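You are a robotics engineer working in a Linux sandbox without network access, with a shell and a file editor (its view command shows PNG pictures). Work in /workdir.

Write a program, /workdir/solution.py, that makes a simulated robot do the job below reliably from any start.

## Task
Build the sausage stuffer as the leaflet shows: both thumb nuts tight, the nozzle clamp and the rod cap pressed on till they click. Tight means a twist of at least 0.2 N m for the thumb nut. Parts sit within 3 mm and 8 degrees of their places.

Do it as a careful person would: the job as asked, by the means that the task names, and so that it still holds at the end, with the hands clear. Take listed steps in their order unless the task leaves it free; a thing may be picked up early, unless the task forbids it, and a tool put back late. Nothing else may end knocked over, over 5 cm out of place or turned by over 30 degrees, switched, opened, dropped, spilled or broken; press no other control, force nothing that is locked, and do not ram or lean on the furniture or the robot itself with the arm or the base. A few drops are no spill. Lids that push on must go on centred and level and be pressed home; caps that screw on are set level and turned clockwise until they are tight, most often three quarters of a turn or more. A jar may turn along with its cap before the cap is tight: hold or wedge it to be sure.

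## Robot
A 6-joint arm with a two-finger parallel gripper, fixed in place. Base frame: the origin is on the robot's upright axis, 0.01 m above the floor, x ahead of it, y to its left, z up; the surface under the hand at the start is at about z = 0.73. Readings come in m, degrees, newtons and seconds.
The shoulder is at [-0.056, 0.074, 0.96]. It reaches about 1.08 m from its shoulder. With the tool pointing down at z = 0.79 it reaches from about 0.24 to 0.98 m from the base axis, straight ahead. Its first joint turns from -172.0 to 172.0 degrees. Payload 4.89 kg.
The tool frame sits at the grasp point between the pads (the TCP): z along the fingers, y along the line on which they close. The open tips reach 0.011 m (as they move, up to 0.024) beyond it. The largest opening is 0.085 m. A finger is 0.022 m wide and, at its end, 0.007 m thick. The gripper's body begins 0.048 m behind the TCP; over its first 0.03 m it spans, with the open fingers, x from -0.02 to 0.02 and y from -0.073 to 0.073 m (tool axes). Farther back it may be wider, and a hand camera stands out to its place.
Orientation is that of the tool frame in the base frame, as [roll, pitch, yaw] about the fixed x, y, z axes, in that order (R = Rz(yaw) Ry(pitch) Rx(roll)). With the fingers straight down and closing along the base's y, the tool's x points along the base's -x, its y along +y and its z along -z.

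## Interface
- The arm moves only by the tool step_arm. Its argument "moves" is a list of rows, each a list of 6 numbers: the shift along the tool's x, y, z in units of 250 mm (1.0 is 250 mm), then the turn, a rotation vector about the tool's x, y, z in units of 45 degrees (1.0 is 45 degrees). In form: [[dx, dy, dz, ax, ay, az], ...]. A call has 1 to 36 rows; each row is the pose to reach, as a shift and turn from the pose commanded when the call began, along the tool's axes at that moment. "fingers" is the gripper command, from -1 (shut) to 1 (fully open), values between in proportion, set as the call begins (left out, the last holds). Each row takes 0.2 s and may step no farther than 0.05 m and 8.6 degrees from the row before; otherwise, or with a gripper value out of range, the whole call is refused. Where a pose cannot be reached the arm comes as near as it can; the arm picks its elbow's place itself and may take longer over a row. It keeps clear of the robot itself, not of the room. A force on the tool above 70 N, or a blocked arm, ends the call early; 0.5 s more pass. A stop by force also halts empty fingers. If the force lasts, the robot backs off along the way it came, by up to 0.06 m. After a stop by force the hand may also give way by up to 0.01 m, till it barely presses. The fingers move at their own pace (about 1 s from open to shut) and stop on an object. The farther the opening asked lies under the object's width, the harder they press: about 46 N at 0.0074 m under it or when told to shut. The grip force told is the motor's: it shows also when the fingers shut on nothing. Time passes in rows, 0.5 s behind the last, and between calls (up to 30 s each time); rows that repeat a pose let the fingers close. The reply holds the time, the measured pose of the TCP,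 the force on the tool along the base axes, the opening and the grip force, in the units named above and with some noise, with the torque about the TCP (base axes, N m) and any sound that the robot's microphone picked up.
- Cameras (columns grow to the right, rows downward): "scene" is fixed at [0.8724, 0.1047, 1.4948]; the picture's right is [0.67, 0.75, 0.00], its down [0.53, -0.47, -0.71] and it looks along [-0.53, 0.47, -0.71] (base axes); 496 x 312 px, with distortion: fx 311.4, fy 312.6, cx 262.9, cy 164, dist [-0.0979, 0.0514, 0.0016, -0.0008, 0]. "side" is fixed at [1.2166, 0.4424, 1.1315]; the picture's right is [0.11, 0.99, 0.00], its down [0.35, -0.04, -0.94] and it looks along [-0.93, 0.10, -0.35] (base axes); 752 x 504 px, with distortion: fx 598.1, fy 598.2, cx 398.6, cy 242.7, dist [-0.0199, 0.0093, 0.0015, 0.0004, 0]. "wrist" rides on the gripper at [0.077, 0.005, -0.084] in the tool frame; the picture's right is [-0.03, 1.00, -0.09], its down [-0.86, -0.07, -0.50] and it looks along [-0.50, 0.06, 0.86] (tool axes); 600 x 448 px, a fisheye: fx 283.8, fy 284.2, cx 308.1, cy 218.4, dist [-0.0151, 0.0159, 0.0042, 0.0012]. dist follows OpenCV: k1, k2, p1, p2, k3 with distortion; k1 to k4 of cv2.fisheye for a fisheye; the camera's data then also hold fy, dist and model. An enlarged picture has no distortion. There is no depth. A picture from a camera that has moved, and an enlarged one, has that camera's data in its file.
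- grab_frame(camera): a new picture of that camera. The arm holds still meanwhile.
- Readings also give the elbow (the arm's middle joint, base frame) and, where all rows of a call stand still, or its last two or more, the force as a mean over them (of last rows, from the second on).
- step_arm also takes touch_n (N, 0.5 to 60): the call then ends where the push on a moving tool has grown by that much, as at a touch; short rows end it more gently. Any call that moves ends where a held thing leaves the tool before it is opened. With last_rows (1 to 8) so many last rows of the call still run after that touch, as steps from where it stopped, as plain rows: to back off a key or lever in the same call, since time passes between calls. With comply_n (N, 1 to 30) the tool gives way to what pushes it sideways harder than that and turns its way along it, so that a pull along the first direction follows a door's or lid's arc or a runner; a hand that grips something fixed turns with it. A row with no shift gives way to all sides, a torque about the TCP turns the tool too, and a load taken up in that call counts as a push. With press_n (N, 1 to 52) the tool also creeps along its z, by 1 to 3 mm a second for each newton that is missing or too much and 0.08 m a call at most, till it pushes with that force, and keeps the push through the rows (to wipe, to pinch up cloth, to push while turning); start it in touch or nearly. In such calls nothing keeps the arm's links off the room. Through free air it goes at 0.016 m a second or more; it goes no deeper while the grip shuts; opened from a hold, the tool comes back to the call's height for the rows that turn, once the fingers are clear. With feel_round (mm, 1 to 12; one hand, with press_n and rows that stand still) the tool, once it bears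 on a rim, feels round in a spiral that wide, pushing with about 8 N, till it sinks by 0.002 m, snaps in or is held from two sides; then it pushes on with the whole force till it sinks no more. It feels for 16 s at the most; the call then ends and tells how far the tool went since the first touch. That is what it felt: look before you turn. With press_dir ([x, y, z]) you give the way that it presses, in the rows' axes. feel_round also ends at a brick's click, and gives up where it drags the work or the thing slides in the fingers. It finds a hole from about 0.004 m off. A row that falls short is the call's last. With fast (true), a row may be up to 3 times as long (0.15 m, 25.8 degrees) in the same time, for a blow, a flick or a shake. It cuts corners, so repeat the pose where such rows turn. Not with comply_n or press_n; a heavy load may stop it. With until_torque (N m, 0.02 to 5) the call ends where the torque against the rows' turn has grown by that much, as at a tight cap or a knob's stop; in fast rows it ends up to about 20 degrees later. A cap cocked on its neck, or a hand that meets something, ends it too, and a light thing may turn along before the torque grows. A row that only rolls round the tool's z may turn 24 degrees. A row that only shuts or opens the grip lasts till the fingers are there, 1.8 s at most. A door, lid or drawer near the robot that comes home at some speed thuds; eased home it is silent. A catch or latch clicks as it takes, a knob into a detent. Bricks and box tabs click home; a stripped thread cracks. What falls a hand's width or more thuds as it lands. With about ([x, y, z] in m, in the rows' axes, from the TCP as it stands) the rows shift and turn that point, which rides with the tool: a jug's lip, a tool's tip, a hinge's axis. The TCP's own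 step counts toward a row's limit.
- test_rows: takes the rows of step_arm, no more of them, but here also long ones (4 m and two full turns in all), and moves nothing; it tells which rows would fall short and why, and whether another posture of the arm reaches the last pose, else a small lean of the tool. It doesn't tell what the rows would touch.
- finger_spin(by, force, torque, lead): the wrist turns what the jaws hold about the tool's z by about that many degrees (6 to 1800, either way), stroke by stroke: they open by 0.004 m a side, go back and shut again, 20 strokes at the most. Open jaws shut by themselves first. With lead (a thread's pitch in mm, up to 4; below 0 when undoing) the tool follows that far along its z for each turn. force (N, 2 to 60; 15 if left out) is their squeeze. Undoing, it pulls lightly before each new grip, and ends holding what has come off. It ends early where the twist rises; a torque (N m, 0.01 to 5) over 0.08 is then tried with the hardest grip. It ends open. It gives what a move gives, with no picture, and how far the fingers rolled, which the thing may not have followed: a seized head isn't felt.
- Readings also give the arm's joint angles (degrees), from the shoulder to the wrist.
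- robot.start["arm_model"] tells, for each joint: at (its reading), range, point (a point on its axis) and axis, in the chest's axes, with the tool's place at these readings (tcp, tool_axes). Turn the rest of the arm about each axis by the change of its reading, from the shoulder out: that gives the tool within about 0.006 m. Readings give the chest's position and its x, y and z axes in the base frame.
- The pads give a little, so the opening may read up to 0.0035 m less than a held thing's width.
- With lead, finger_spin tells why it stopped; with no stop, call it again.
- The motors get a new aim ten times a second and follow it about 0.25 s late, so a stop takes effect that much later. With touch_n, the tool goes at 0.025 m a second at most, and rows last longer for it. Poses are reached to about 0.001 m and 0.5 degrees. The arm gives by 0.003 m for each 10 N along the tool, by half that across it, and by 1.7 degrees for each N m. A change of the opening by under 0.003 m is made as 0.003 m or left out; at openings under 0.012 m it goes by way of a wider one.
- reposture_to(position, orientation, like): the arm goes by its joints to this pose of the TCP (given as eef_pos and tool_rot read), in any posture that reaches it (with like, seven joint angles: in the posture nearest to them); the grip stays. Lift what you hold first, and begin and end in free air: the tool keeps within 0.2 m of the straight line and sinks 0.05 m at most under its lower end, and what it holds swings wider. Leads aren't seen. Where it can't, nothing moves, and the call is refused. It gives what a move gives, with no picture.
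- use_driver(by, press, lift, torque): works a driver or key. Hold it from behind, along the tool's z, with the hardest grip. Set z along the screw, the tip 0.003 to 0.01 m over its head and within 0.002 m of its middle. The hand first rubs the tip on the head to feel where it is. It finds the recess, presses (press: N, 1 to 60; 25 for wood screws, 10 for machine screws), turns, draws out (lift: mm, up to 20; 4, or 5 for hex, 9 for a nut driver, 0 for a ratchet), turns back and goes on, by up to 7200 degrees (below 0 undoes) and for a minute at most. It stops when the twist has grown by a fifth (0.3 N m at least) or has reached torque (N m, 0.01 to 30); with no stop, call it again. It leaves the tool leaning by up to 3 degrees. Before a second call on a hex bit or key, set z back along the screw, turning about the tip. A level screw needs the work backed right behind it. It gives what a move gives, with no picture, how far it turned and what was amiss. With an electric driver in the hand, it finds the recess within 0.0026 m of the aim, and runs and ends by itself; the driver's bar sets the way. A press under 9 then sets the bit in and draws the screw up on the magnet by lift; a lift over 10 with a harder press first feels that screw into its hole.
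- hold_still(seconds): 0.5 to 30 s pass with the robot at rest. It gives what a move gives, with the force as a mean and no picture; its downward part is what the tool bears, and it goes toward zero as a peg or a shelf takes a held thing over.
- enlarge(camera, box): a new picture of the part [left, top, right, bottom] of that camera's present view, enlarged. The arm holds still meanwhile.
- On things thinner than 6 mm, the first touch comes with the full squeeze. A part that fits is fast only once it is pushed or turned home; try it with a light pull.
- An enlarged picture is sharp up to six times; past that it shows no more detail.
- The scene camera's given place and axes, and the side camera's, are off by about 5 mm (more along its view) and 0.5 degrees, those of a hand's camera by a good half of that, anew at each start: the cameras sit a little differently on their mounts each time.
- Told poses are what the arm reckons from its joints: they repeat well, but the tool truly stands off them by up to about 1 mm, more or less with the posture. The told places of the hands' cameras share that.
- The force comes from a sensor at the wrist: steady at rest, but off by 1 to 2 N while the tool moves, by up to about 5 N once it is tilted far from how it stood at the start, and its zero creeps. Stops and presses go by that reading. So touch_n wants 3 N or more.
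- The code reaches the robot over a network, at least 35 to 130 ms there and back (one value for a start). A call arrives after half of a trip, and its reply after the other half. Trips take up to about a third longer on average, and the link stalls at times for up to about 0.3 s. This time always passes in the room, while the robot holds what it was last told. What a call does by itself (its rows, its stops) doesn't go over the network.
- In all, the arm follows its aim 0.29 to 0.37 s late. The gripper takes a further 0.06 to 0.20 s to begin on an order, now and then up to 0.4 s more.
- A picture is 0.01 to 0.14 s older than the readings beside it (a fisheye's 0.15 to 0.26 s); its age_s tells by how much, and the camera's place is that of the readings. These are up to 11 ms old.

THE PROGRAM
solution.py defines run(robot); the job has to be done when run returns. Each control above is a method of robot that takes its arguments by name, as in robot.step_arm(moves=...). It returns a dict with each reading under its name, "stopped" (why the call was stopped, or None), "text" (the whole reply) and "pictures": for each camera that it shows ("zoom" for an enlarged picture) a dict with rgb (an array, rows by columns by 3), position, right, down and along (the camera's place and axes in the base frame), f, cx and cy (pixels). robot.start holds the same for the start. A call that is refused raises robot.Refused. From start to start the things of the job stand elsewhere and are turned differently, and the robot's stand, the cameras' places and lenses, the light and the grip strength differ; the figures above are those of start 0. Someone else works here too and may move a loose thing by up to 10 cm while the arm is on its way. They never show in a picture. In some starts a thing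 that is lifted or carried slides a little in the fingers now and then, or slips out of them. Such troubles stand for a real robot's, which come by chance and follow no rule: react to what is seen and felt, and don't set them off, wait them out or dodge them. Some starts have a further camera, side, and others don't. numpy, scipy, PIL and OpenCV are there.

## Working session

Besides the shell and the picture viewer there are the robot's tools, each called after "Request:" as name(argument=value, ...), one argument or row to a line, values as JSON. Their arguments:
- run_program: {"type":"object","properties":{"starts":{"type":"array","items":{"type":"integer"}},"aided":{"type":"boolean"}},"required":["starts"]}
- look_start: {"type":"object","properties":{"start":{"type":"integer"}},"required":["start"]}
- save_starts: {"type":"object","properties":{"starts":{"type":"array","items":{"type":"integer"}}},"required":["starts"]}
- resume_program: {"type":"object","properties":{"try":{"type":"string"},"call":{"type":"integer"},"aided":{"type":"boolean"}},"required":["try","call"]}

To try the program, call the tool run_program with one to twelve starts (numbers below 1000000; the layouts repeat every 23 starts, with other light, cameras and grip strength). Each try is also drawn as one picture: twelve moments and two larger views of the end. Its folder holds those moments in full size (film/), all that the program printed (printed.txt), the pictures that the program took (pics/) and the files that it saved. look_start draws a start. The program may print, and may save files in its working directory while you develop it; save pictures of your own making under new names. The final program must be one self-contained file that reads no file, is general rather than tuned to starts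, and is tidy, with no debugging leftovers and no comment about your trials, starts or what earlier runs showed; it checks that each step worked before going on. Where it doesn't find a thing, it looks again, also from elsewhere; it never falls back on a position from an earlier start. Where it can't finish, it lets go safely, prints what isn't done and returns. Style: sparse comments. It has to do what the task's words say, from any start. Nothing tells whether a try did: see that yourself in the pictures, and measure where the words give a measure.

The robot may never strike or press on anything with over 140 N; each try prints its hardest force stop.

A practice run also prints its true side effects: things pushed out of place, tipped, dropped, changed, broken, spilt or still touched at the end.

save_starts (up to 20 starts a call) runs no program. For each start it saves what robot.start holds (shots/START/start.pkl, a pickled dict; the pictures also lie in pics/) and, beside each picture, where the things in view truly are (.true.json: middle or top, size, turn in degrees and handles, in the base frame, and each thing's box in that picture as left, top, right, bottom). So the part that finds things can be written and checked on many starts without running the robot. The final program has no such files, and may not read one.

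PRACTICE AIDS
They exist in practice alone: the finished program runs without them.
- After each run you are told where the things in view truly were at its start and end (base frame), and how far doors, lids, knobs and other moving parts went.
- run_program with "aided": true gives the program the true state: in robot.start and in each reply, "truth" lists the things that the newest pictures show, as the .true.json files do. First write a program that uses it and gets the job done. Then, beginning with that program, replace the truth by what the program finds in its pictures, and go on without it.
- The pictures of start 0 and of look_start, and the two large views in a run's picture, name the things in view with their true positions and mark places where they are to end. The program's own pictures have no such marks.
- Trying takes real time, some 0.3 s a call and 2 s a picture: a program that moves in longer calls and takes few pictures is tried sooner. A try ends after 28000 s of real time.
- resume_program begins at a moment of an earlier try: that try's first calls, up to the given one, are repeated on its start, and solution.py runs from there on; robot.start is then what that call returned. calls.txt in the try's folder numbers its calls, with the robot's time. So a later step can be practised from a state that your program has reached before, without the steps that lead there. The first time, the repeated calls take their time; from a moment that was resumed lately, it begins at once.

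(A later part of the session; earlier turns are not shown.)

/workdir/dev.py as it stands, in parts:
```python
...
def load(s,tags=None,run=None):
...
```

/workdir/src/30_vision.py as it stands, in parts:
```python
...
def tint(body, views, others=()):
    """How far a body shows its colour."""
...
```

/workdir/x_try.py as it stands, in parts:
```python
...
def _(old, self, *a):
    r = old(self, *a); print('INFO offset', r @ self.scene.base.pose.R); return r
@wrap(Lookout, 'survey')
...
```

```bash
cd /workdir && f() { sed -n "$2p" runs/017_start$1/log.txt | sed -E "s/ T\[[^]]*\]//; s/ +/ /g; s/'//g; s/stopped: .stopped in row [0-9]+: //; s/touch_n/tn/; s/ \{\}//; s/ tint.*//; s/ at \[[^]]*\]//" | cut -c1-${3:-150}; }; f 49 76,97; echo; f 49 603,632; echo; f 49 436,462 260
```

```text
 #96 t175 4 p[514.7 513.2 841.2] F[-0.3 -0.1 0.4] w17.5 g96 
SEE load clamp [97] d[-0.1 0. 0.2] rot[-0.1 -0. 0. ] tilt 0.2 sup 0.62
 #98 t176 1 {tn: 6.0} p[514.7 513.2 841.2] F[-0.4 -0.2 0.4] w17.5 g96 
 #99 t178 4 {tn: 7} p[514.7 513.2 833.9] F[-0.2 -0.2 0.4] w17.5 g96 
 #100 t179 1 {tn: 7} p[514.6 513.3 831.9] F[-0.4 0.2 0.7] w17.5 g96 
 #101 t180 4 {tn: 7} p[514.4 512.5 828.9] F[-0.5 0. 0.5] w17.5 g96 {TOUCH"}
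SINK True h 1.2
 #102 t181 3 {fingers: -0.4} p[514.4 512.5 828.9] F[-0.6 -0.3 0.4] w26.0 g0 
 #103 t183 3 p[514.3 512.8 839. ] F[-0.7 -0.2 0.2] w26.0 g1 
 #104 t185 7 p[514.5 512.9 868.9] F[-0.5 -0.1 0.1] w26.0 g0 
SEE over clamp [105] d[ 0.1 -0.3 1. ] rot[ 0.2 -0.4 0.4] tilt 0.4 sup 0.84
 #106 t188 10 p[514.7 512.8 908.3] F[-0.7 -0.6 0.1] w26.0 g0 
 #107 t190 3 {fingers: -1.0} p[514.7 512.8 908.3] F[-0.8 -0.7 0. ] w0.0 g77 
 #108 t192 7 p[514.7 512.9 848.5] F[-0.2 0.1 0.5] w0.0 g77 
 #109 t194 7 {tn: 6.0} p[514.8 512.8 838.7] F[-0.1 -0.6 0.8] w0.0 g76 {TOUCH"}
 #110 t196 8 {press_n: 12} p[515.1 512.6 838.6] F[-0.7 -0.5 10.6] w0.0 g85 
 #111 t199 8 {press_n: 25} p[515.2 513. 838.4] F[-2.8 -2. 23.3] w0.0 g85 
 #112 t201 8 {press_n: 38} p[515. 512.9 837.3] F[-6.4 -4.4 36.1] w0.0 g86 {heard: snap}
 #113 t203 6 {press_n: 2} p[514.8 512.5 837.5] F[-0.6 -0.1 8.2] w0.0 g76 
 #114 t204 5 p[514.2 512.4 882.6] F[ 0. -0.3 0.2] w0.0 g75 
 #115 t207 5 {fingers: 0.18} p[514.2 512.4 882.5] F[ 0. -0.3 0.1] w50.1 g0 
SEE over clamp [116] d[ 0.4 -0. -0. ] rot[ 0.2 -0.1 0.4] tilt 0.2 sup 0.83

SEE load cap [633] d[-0.1 0. 0.1] rot[-0. -0.1 0. ] tilt 0.2 sup 0.71
 #634 t1547 1 {tn: 6.0} p[ 514.6 579.5 1010. ] F[-0.3 -0.4 0. ] w19.2 g96 
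 #635 t1549 4 {tn: 7} p[ 514.8 579.7 1002.8] F[-0.1 -0.3 1.4] w19.2 g96 
 #636 t1550 1 {tn: 7} p[514.9 579.9 999.5] F[-0.3 -0.2 0.2] w19.2 g96 
 #637 t1552 4 {tn: 7} p[515. 580. 995.8] F[-0.4 -0.4 1.2] w19.2 g96 {TOUCH"}
SINK True h 0.2
 #638 t1553 3 {fingers: -0.36} p[514.9 580. 995.8] F[-0.3 -0.4 0.3] w27.6 g0 
 #639 t1554 3 p[ 514.7 580.1 1005.2] F[-0.6 -0.5 -0.3] w27.6 g0 
 #640 t1556 7 p[ 515.1 580. 1035.2] F[-0.6 -0.6 -0.4] w27.6 g0 
SEE over cap [641] d[-1. 0.9 0.2] rot[ 0.6 -0.4 -0. ] tilt 0.8 sup 0.78
 #642 t1559 8 p[ 516.6 581.5 1077.8] F[-0.4 -0.3 0.2] w27.6 g0 
 #643 t1561 3 {fingers: -1.0} p[ 516.6 581.5 1077.8] F[-0.2 -0. 0.2] w0.0 g76 
 #644 t1563 7 p[ 516.5 581.6 1017.7] F[-0. 0. 0.2] w0.0 g76 
 #645 t1565 7 {tn: 6.0} p[ 516.6 581.2 1006.8] F[-0.7 -0.3 5. ] w0.0 g86 
 #646 t1566 5 p[ 516.6 581.1 1048.8] F[-0.4 0. 0. ] w0.0 g76 
 #647 t1569 5 {fingers: 0.18} p[ 516.4 581.2 1049.3] F[-0.3 -0.1 -0. ] w50.1 g0 
SEE over cap [648] d[-1.1 0.8 0.5] rot[ 0.4 -0.2 -0. ] tilt 0.4 sup 0.78
 #649 t1571 6 p[ 516.6 581.5 1077.6] F[-0.4 -0.2 -0.4] w50.4 g0 
 #650 t1573 3 {fingers: -1.0} p[ 516.6 581.4 1077.6] F[-0.3 -0.2 -0.8] w0.0 g74 
 #651 t1575 7 p[ 516.5 581.6 1017.8] F[-0.1 0. 0.3] w0.0 g74 
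 #652 t1577 7 {tn: 6.0} p[ 516.6 581.2 1006.6] F[-0.1 -0.6 4.3] w0.0 g86 
 #653 t1579 5 p[ 516.4 581.3 1050. ] F[-0.3 -0.2 0.3] w0.0 g74 
 #654 t1582 5 {fingers: 0.18} p[ 516.4 581.3 1049.9] F[-0.2 -0.2 -0.1] w49.7 g0 
SEE over cap [655] d[-1.2 0.8 0.3] rot[ 0.4 -0.2 -0. ] tilt 0.4 sup 0.78
 #656 t1584 7 {tn: 25} p[ 516.3 581.3 1079. ] F[-0.1 -0.2 -0.7] w49.7 g0 
 #657 t1585 5 p[ 516.3 581.3 1079.1] F[ 0. -0.2 -0.6] w49.7 g0 
 #658 t1589 12 p[ 573.1 545.8 1082.4] F[-0.3 0.1 -0.2] w49.7 g0 
 #660 t1592 14 p[ 473.4 645.1 1081.6] F[-0.2 -0.5 0.3] w49.7 g0 
SEE inspect cap [659, 661] d[-0.1 -0.1 0.3] rot[-0. -0. -0.] tilt 0.4 sup 0.80
PLAN cap c3.5 g2.9 tilt 0 tip [0. 0. 1.94] w 19.5 op 16 0.6s

 #443 t800 1 {tn: 6.0} p[587.6 576.4 963.8] F[-0.1 0.1 1. ] w29.3 g96 
 #444 t801 4 {tn: 7} p[587.7 576.4 956.2] F[0.1 0.3 0.3] w29.3 g95 
 #445 t802 1 {tn: 7} p[587.8 576.5 952.6] F[0.1 0. 0.5] w29.3 g96 
 #446 t804 8 {tn: 7} p[588. 576.4 948.2] F[0.5 0.7 1.4] w29.3 g96 {TOUCH"}
SINK True h 6.2
 #447 t806 3 {fingers: -0.12} p[588. 576.4 948.2] F[0.2 0.4 0.9] w37.6 g0 
 #448 t807 3 p[587.8 576.3 957.7] F[ 0.2 -0.6 0.3] w37.6 g0 
 #449 t809 7 p[587.8 576.1 988. ] F[0.2 0.1 0.2] w37.6 g0 
SEE over nut [450] d[ 0.3 -0.1 5.9] rot[ 0.3 -0.3 0. ] tilt 0.4 sup 0.66
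 #451 t811 1 {fingers: -0.04} p[587.8 576.1 988. ] F[0.3 0.1 0.1] w40.4 g0 
 #452 t813 9 p[588. 576.9 970.8] F[-0.1 0. 0.6] w40.8 g0 
 #453 t815 8 p[588. 576.9 951.2] F[-0.4 0.1 0.8] w40.8 g0 
 #454 t882 finger_spin {by: 1800, force: 15, torque: 0.3, lead: 1.25} p[588.3 576.8 949.2] F[-0. -0.1 0.6] w42.8 g0 {fingers rolled: 1060.0, strokes: 7}
 #455 t958 finger_spin {by: 1800, force: 15, torque: 0.3, lead: 1.25} p[588.6 576.4 948.4] F[-0.1 -0.2 0.5] w43.6 g0 {stopped: the twist at the wrist rose to the torque asked for, fingers rolled: 845.0, strokes: 7}
 #456 t1031 finger_spin {by: -900, force: 15, torque: 0.6, lead: -1.25} p[587.9 576.9 952.4] F[ 0. -0.2 0.1] w42.4 g0 {fingers rolled: -900.0, strokes: 6}
 #457 t1033 3 {fingers: 0.19} p[587.9 577. 952.3] F[-0. -0.2 0.2] w50.4 g0 
 #458 t1034 3 p[588.1 576.9 962.7] F[-0.1 0.1 -0.3] w50.4 g0 
 #459 t1036 7 p[588. 576.8 992. ] F[0.1 0.1 0.1] w50.4 g0 
SEE over nut [460] d[-0.2 0.2 2. ] rot[ 0.3 -0.4 0. ] tilt 0.5 sup 0.70
 #461 t1037 1 {fingers: -0.04} p[588. 576.8 992. ] F[ 0.1 0.1 -0.1] w40.4 g0 
 #462 t1042 21 p[587.2 577.1 967.3] F[ 0.7 -0.4 0.3] w40.4 g0 
 #463 t1044 8 p[587.8 577.9 947. ] F[0.1 0.1 0.6] w40.4 g0 
 #464 t1118 finger_spin {by: 1800, force: 15, torque: 0.3, lead: 1.25} p[588. 577.6 944.9] F[-0. 0.4 0.2] w42.4 g0 {stopped: the twist at the wrist rose to the torque asked for, fingers rolled: 881.0, strokes: 8}
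 #465 t1119 3 {fingers: 0.19} p[588. 577.5 944.9] F[-0.1 0.1 0.2] w50.4 g0 
 #466 t1120 3 p[588.2 577.6 954.8] F[0.2 0.1 0.2] w50.8 g0 
 #467 t1122 7 p[588. 577.5 984.8] F[ 0.1 -0.2 -0. ] w50.4 g0 
SEE over nut [468] d[ 0.3 1.2 -0.5] rot[ 0.2 -0.4 0. ] tilt 0.4 sup 0.70
```

```bash
cd /workdir && for s in 25 3 49 0; do echo "== $s"; grep -E "^STEP|INFO offset" runs/017_start$s/log.txt | sed -E 's/STEP ([0-9]+).*/\1/; s/INFO offset//; s/ +/ /g' | tr '\n' ' ' | cut -c1-620; echo; done; cat > ln <<'E'
#!/bin/bash
# ln RUN from,to [width]
sed -n "$2p" runs/$1/log.txt | sed -E "s/ T\[[^]]*\]//; s/ +/ /g; s/'//g; s/stopped: .stopped in row [0-9]+: //; s/touch_n/tn/; s/ \{\}//; s/ tint.*//; s/ at \[[^]]*\]//" | cut -c1-${3:-150}
E
chmod +x ln; grep -n "STEP 1[34]" runs/017_start25/log.txt; grep -h finger_spin runs/017_start{25,0,3,4,6,24,30,46}/log.txt | sed -E "s/ +/ /g; s/'//g; s/force: 15, //; s/finger_spin//; s/the twist at the wrist //; s/, torque.*lead: [-.0-9]*//; s/fingers rolled//" | cut -c1-170
```

```text
== 25
0  [-0.54 0.25 -0.14] 1  [ 0.23 0.45 -0.06] 2  [0.04 0.61 0.05] 3  [ 0.1 0.35 -0.13] 4  [ 0.22 -0.02 -0.33] 5  [-0.11 0. -0.14] 6  [0. 0. 0.] 7  [ 0.25 0.26 -0.1 ] 8  [ 0.52 0.15 -0.13] 9  [ 0.3 0.08 -0.29] 10  [0.4 0.25 0.06] 11  [-0.05 0.51 -0.31] 12  [ 0.53 0.39 -0.37] 13  [ 0.41 0.35 -0.07] 14  [0.61 1.95 0.7 ] 

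== 3
0  [ 0.11 0.32 -0.02] 1  [-0.1 0.34 -0.13] 2  [-0.21 0.49 -0.09]  [-0.32 0.5 0.19] 3  [-0.15 0.33 -0.23] 4  [ 0.3 0.07 -0.01] 5  [-0.22 -0.05 -0.08] 6  [0. 0. 0.] 7  [-0.34 0.42 -0.52] 8  [-0.06 0.3 -0.43] 9  [-0.17 0.29 -0.28] 10  [-0.18 0.14 -0.33] 11  [-0.58 0.38 -0.6 ] 12  [0.09 0.91 0.37] 13  [-0.42 0.6 -0.45] 14  [-0.42 0.58 -0.18] 15  [-1.93 0.88 -0.41] 16  [-1.8 0.91 -0.49] 17  [-0.87 0.62 -1.75] 18  [-1.46 0.4 0.13] 19  [-1.37 0.36 -0.9 ] 

== 49
0  [ 0.59 0.19 -0.36] 1  [ 0.2 -0.05 0.07] 2  [0.26 0.02 0.08] 3  [ 0.28 0.16 -0.34] 4  [ 0.32 0.09 -0.08] 5  [-0.16 0.08 -0.14] 6  [0. 0. 0.] 7  [ 0.05 0.39 -0.28] 8  [ 0.3 0.06 -0.63] 9  [ 0.28 0.11 -0.13] 10  [ 0.27 0.19 -0.55] 11  [ 0.39 0.13 -0.46] 12  [ 0.31 -0.05 -0.79] 13  [-0.07 0.09 -0.38] 14  [-0.04 0.91 -0.3 ] 15  [-0.61 0.78 -0.36] 16  [-0.46 0.98 -0.55] 17  [-0.81 0.95 -0.19]  [-0.75 0.66 -0.53]  [-0.72 0.75 -0.45]  [-0.64 0.65 -0.45]  [-0.6 0.85 -0.45]  [-0.79 0.98 -0.28]  [-1.04 0.76 -0.4 ]  [-0.76 0.76 -0.57]  [-1.11 0.72 -0.49]  [-0.41 0.88 -0.51]  [-0.77 0.58 -0.54]  [-0.92 0.68 -0.34] 

== 0
0  [ 0.05 0.07 -0.63] 1  [-0.01 0.17 -0.59] 2  [ 0.04 0.2 -0.82] 3  [-0.11 0.25 -0.13] 4  [ 0.53 0.17 -0.53] 5  [ 0.15 0.07 -0.04] 6  [0. 0. 0.] 7  [ 0.16 0.56 -0.5 ] 8  [ 0.28 0.3 -0.45] 9  [ 0.05 0.29 -0.48] 10  [ 0.09 0.33 -0.57] 11  [-0.97 -0.37 -0.55] 12  [ 0.12 0.46 -0.68] 13  [ 0.3 0.58 -0.77] 14  [-0.55 0.2 -0.37] 15  [-0.32 0.3 -0.29] 16  [-0.6 0.24 -0.29] 17  [ 0.06 0.6 -0.12]  [-0.5 0.42 -0.56]  [ 0.49 0.27 -0.28]  [-0.3 0.24 -0.51]  [-0.56 0.19 -0.2 ]  [-0.27 0.3 -0.25]  [-0.62 0.16 -0.38]  [-0.39 0.28 -0.13]  [-0.29 0.09 -0.24]  [-0.49 0.28 -0.05]  [-0.58 0.54 -0.23]  [-0.52 0.11 -0.26] 

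440:STEP 13 nut real 1551
476:STEP 14 nut real 2262
 #501 t958  {by: 1800} p[548.8 541.5 932.4] F[ 0.7 0.2 -0.4] T[-0.01 0.09 0.03] w42.1 g0 {: 1040.0, strokes: 7}
 #502 t1024  {by: 1800} p[548.9 541.7 930.3] F[ 0.5 0.4 -0.4] T[-0.05 0.09 0.03] w42.1 g0 {: 900.0, strokes: 6}
 #503 t1060  {by: 1800} p[549.6 543.1 930.1] F[0.6 1.1 0. ] T[-0.13 0.06 0.02] w42.1 g0 {stopped: rose to the torque asked for, : 256.0, strokes: 4}
 #536 t1179  {by: 1800} p[411.7 531.9 933.1] F[-0.2 0.1 0.5] T[-0.06 -0.03 0.02] w42.1 g0 {: 1050.0, strokes: 7}
 #537 t1248  {by: 1800} p[412.2 532.4 932.4] F[0.8 0.3 0.5] T[-0.08 0.08 0.02] w41.6 g0 {: 900.0, strokes: 6}
 #538 t1285  {by: 1800} p[412. 532.2 932.1] F[0.2 1. 0.4] T[-0.2 0.01 0. ] w41.6 g0 {stopped: rose to the torque asked for, : 230.0, strokes: 4}
 #539 t1357  {by: -900} p[411.3 531.7 935.6] F[0.7 0.3 0.1] T[-0.08 0.06 0.03] w41.6 g0 {: -850.0, strokes: 6}
 #548 t1444  {by: 1800} p[409.6 530.8 926.9] F[ 0.5 -0.2 -0.3] T[0. 0.07 0.03] w42.1 g0 {stopped: rose to the torque asked for, : 817.0, strokes: 8}
 #427 t823  {by: 1800} p[441.3 655.6 927.8] F[-0.3 -1. -1.4] T[ 0.14 -0.01 0.02] w41.6 g0 {stops so far: 2, the hardest at 70 N, : 1050.0, strokes: 7}
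 #428 t888  {by: 1800} p[441.2 655.9 926.4] F[-0.3 -1.2 -1. ] T[ 0.17 -0.02 0.02] w41.6 g0 {stops so far: 2, the hardest at 70 N, : 900.0, strokes: 6}
 #429 t948  {by: 1800} p[441.3 655.8 924.7] F[-0.6 -0.7 -0.8] T[ 0.11 -0.07 0.01] w41.6 g0 {stopped: rose to the torque asked for, stops so far: 2, the hardest at 70 N, :
 #462 t1067  {by: 1800} p[305. 645.4 928.3] F[-0. -1.1 -1.2] T[0.18 0.03 0.03] w42.0 g0 {stops so far: 2, the hardest at 70 N, : 1050.0, strokes: 7}
 #463 t1132  {by: 1800} p[305.3 645. 925.9] F[-0.7 -0.7 -0.8] T[ 0.1 -0.07 0. ] w42.4 g0 {stops so far: 2, the hardest at 70 N, : 900.0, strokes: 6}
 #464 t1194  {by: 1800} p[305.2 645.2 924.4] F[-0.6 -0.6 -0.9] T[ 0.08 -0.09 0.01] w42.4 g0 {stopped: rose to the torque asked for, stops so far: 2, the hardest at 70 N, 
 #514 t996  {by: 1800} p[587.9 578.4 946.7] F[-1.3 -0.5 -0. ] T[ 0.05 -0.17 0.02] w42.4 g0 {: 1060.0, strokes: 7}
 #515 t1074  {by: 1800} p[587.7 578.1 945.2] F[-0.9 -0.2 -0.1] T[ 0.05 -0.11 0.01] w42.4 g0 {stopped: rose to the torque asked for, : 843.0, strokes: 7}
 #549 t1200  {by: 1800} p[447. 584. 947.8] F[-0.2 0.2 -0.4] T[ 0.03 -0.03 0.02] w42.0 g0 {: 1050.0, strokes: 7}
 #550 t1274  {by: 1800} p[446.2 583.8 945.7] F[-0.9 -0.4 -0. ] T[ 0.02 -0.04 0.03] w42.0 g1 {stopped: rose to the torque asked for, : 843.0, strokes: 7}
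 #448 t838  {by: 1800} p[486.7 699.8 933.6] F[ 0.8 -0.1 -0.3] T[ 0.02 0.11 -0.02] w41.4 g0 {: 1050.0, strokes: 7}
 #449 t903  {by: 1800} p[487.1 699.6 931.8] F[0.8 0.6 0. ] T[-0.08 0.1 0.02] w41.4 g0 {: 900.0, strokes: 6}
 #450 t940  {by: 1800} p[486.4 699.5 931.5] F[-0.1 -0.6 -0.4] T[0.09 0.04 0.02] w41.4 g0 {stopped: rose to the torque asked for, : 227.0, strokes: 4}
 #484 t1062  {by: 1800} p[349.9 687. 932.4] F[ 0.3 0.2 -0.1] T[-0.04 0.03 0. ] w42.2 g0 {: 1050.0, strokes: 7}
 #485 t1126  {by: 1800} p[349.8 687. 930.3] F[-0.3 0.6 -0.8] T[-0.08 -0.02 0. ] w42.2 g0 {: 900.0, strokes: 6}
 #486 t1163  {by: 1800} p[349.7 686.7 929.7] F[ 0.1 -0.2 -0. ] T[0.01 0.04 0. ] w42.2 g0 {stopped: rose to the torque asked for, : 207.0, strokes: 4}
 #526 t1085  {by: 1800} p[581.3 569. 928.9] F[-0.5 -0.4 -0.2] T[ 0.04 -0.08 0. ] w41.3 g0 {: 1040.0, strokes: 7}
 #527 t1148  {by: 1800} p[581.3 568.4 926.3] F[-0.7 -0.4 -0.2] T[ 0.09 -0.07 -0.01] w41.3 g0 {: 900.0, strokes: 6}
 #528 t1209  {by: 1800} p[580.9 568.2 924.4] F[-0.1 -0.1 -0.2] T[0.05 0.04 0. ] w41.3 g0 {stopped: rose to the torque asked for, : 665.0, strokes: 6}
 #561 t1329  {by: 1800} p[447. 558.8 929.9] F[-0.7 -0.6 -0. ] T[ 0.07 -0.06 0. ] w41.3 g0 {: 1050.0, strokes: 7}
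 #562 t1394  {by: 1800} p[447.1 559.5 927.7] F[-1. -0.5 -0.7] T[ 0.04 -0.11 0. ] w41.3 g0 {: 900.0, strokes: 6}
 #563 t1454  {by: 1800} p[446.8 558.8 926.9] F[-0.2 -0.5 -0.5] T[ 0.1 -0.02 -0.01] w41.3 g0 {stopped: rose to the torque asked for, : 640.0, strokes: 6}
 #557 t1004  {by: 1800} p[632.8 498.1 935.8] F[ 0.5 0.2 -0.5] T[0.06 0.05 0.01] w42.4 g0 {: 1050.0, strokes: 7}
 #558 t1069  {by: 1800} p[632.6 497.9 932.6] F[ 0.1 -0.2 -0.5] T[ 0.03 0.02 -0.01] w42.4 g0 {: 900.0, strokes: 6}
 #559 t1131  {by: 1800} p[633.3 497.2 930.6] F[ 0.4 -0.1 -0.6] T[0.02 0.09 0.01] w42.8 g0 {stopped: rose to the torque asked for, : 667.0, strokes: 6}
 #593 t1259  {by: 1800} p[495.6 498.9 936.1] F[-0. -0.2 -0.4] T[0.04 0.01 0. ] w42.0 g0 {: 1040.0, strokes: 7}
 #594 t1322  {by: 1800} p[495.7 499.2 933.4] F[ 0.3 -0.3 -0.8] T[0.07 0.04 0. ] w42.0 g0 {: 900.0, strokes: 6}
 #595 t1381  {by: 1800} p[495.6 498.8 931.9] F[ 0.2 -0.3 -0.4] T[0.05 0.05 0. ] w42.0 g0 {stopped: rose to the torque asked for, : 667.0, strokes: 6}
 #590 t1160  {by: 1800} p[680.2 567.2 940.3] F[-1.1 2.5 1. ] T[-0.36 -0.15 0.02] w43.5 g0 {stops so far: 1, the hardest at 70 N, : 1050.0, strokes: 7}
 #591 t1226  {by: 1800} p[681.7 567.4 937.7] F[-1.3 1.9 1.3] T[-0.34 -0.09 0.01] w43.5 g0 {stops so far: 1, the hardest at 70 N, : 900.0, strokes: 6}
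 #592 t1286  {by: 1800} p[680.2 567.3 936.4] F[-0.7 2.5 1.1] T[-0.32 -0.05 0.02] w43.5 g0 {stopped: rose to the torque asked for, stops so far: 1, the hardest at 70 N, : 
 #625 t1401  {by: 1800} p[539.9 576. 940.2] F[-1. 2.5 1. ] T[-0.37 -0.08 0.01] w42.0 g0 {stops so far: 1, the hardest at 70 N, : 1060.0, strokes: 7}
 #626 t1467  {by: 1800} p[539.6 576.4 937.8] F[-0.9 2.4 1.2] T[-0.32 -0.08 0. ] w42.0 g0 {stops so far: 1, the hardest at 70 N, : 900.0, strokes: 6}
 #627 t1528  {by: 1800} p[539.7 576.1 937.3] F[-0.9 2. 1. ] T[-0.3 -0.11 0. ] w42.0 g0 {stopped: rose to the torque asked for, stops so far: 1, the hardest at 70 N, : 563
 #506 t962  {by: 1800} p[441.5 656.6 927.9] F[ 0.7 0.2 -0.2] T[0. 0.07 0.01] w41.6 g0 {: 1050.0, strokes: 7}
 #507 t1030  {by: 1800} p[441.7 656.7 926.3] F[ 0. -0.2 0. ] T[-0.02 -0.06 0. ] w41.6 g0 {: 900.0, strokes: 6}
 #508 t1094  {by: 1800} p[441.8 656.9 924.8] F[ 1.2 0.4 -0.1] T[-0.05 0.16 0.01] w42.0 g0 {stopped: rose to the torque asked for, : 639.0, strokes: 6}
 #541 t1216  {by: 1800} p[305.6 645.1 928.4] F[ 0.3 0.2 -0.6] T[-0.04 0.05 0.03] w41.6 g0 {: 1050.0, strokes: 7}
 #542 t1283  {by: 1800} p[305.6 645.2 926.5] F[0.7 0.7 0.3] T[-0.11 0.06 0.01] w42.0 g1 {: 900.0, strokes: 6}
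 #543 t1346  {by: 1800} p[305.6 644.6 924.8] F[-0.2 0.2 -0.3] T[-0.08 0.01 0.02] w41.6 g0 {stopped: rose to the torque asked for, : 644.0, strokes: 6}
```

```bash
cd /workdir && ./sl 017_start5 360 402 150 | grep -vE "^ #[0-9]+ t[0-9]+ [0-9]+ p" ; python3 -c "
import pickle; S=pickle.load(open('/workdir/runs/017_start5/state0.pkl','rb')); print(S['base'][1],S['base'][3])"
```

```text
 #361 t671 1 {fingers: -0.12} p[679.6 296.4 856.6] F[-0. 1. -3.] w38.2 g0 
 #364 t677 3 {tn: 6.0} p[661.8 368.3 775.8] F[0.6 0.3 0. ] w38.2 g0 
 #365 t678 4 {fingers: -1.0} p[661.7 368.3 775.4] F[0.3 0.2 1.2] w0.0 g64 {stopped: stopped in row 2: the held thing left the tool; the commanded pose
washer: the part slipped out of the fingers; trying again
 #366 t680 7 {tn: 25} p[661.8 368.3 805.1] F[-0.3 0.6 -0.5] w0.0 g64 
SEARCH washer 1 2 1 [(0.64, [131.0, -130.0, 2.0], 12)] 0s
SEE inspect washer [369, 371] d[-4.9 30.2 -5.6] rot[11.5 4. -4.1] tilt 12.0 sup 0.49
PLAN washer c10.7 g5.7 tilt -10 tip [-1.76 0. -0.03] w 21.2 op 16 10.5s
 #372 t697 1 {fingers: -0.12} p[692.3 457.2 847.1] F[-0.1 -0.5 0.3] w36.7 g0 
 #375 t704 4 {tn: 6.0} p[659.4 396.6 769.3] F[ 0.3 0.1 -0.5] w36.7 g0 
 #376 t706 4 {fingers: -1.0} p[659.3 396.6 770. ] F[ 0.7 -0.4 1.4] w0.0 g75 
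 #377 t708 3 {fingers: -0.12} p[659.3 396.6 769. ] F[ 0.8 -0.5 0.4] w36.7 g0 
washer: the fingers missed the part; trying again
 #378 t710 7 {tn: 25} p[658.6 396.9 798.6] F[ 0.2 0.3 -1.3] w36.7 g0 
SEARCH washer 1 2 1 [(0.58, [119.0, -131.0, 1.0], 1)] 0s
SEE inspect washer [381, 383] d[-12. -0.1 -2. ] rot[-12.4 -3.8 1.4] tilt 1.0 sup 0.58
PLAN washer c9.7 g5.7 tilt 0 tip [0. 0. 0.44] w 21.2 op 16 6.1s
 #384 t726 1 {fingers: -0.12} p[583.2 420.6 854.7] F[ 0.8 0.2 -0.7] w36.7 g0 
 #388 t736 3 {tn: 6.0} p[644.7 399.9 768.3] F[0.2 0.8 0. ] w36.7 g0 
 #389 t739 4 {fingers: -1.0} p[644.3 400.4 770. ] F[0.1 1.4 2.5] w0.0 g74 
 #390 t740 3 {fingers: -0.12} p[644.3 400.5 768.9] F[0.5 0.6 2.4] w36.7 g0 
washer: the fingers missed the part; trying again
 #391 t743 7 {tn: 25} p[644.4 399.7 797.8] F[-0.3 0.3 -1.3] w36.7 g0 
SEARCH washer 1 2 1 [(0.68, [140.0, -129.0, 2.0], 1)] 1s
SEE inspect washer [394, 396] d[20.5 0.8 0.2] rot[ 0.9 -0.2 2.1] tilt 0.6 sup 0.68
PLAN washer c8.1 g5.7 tilt 0 tip [0. 0. 0.44] w 21.2 op 16 3.4s
 #397 t758 1 {fingers: -0.12} p[719. 435.8 848.6] F[-0.5 1.9 2.3] w36.7 g0 
 #400 t764 3 {tn: 6.0} p[665.3 400.1 768.1] F[-0.1 0.7 0. ] w36.7 g0 
 #401 t765 4 {fingers: -1.0} p[665.3 400.2 768.1] F[-0.1 0.4 1. ] w0.0 g54 {stopped: stopped in row 2: the held thing left the tool; the commanded pos
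washer: the part slipped out of the fingers; trying again
 #402 t767 7 {tn: 25} p[665. 400.1 798.1] F[ 0.7 0.7 -0.7] w0.0 g67 
[535.3259684208675, 529.3805144069969, 742.9611114156203] 0.9645425238637341
```

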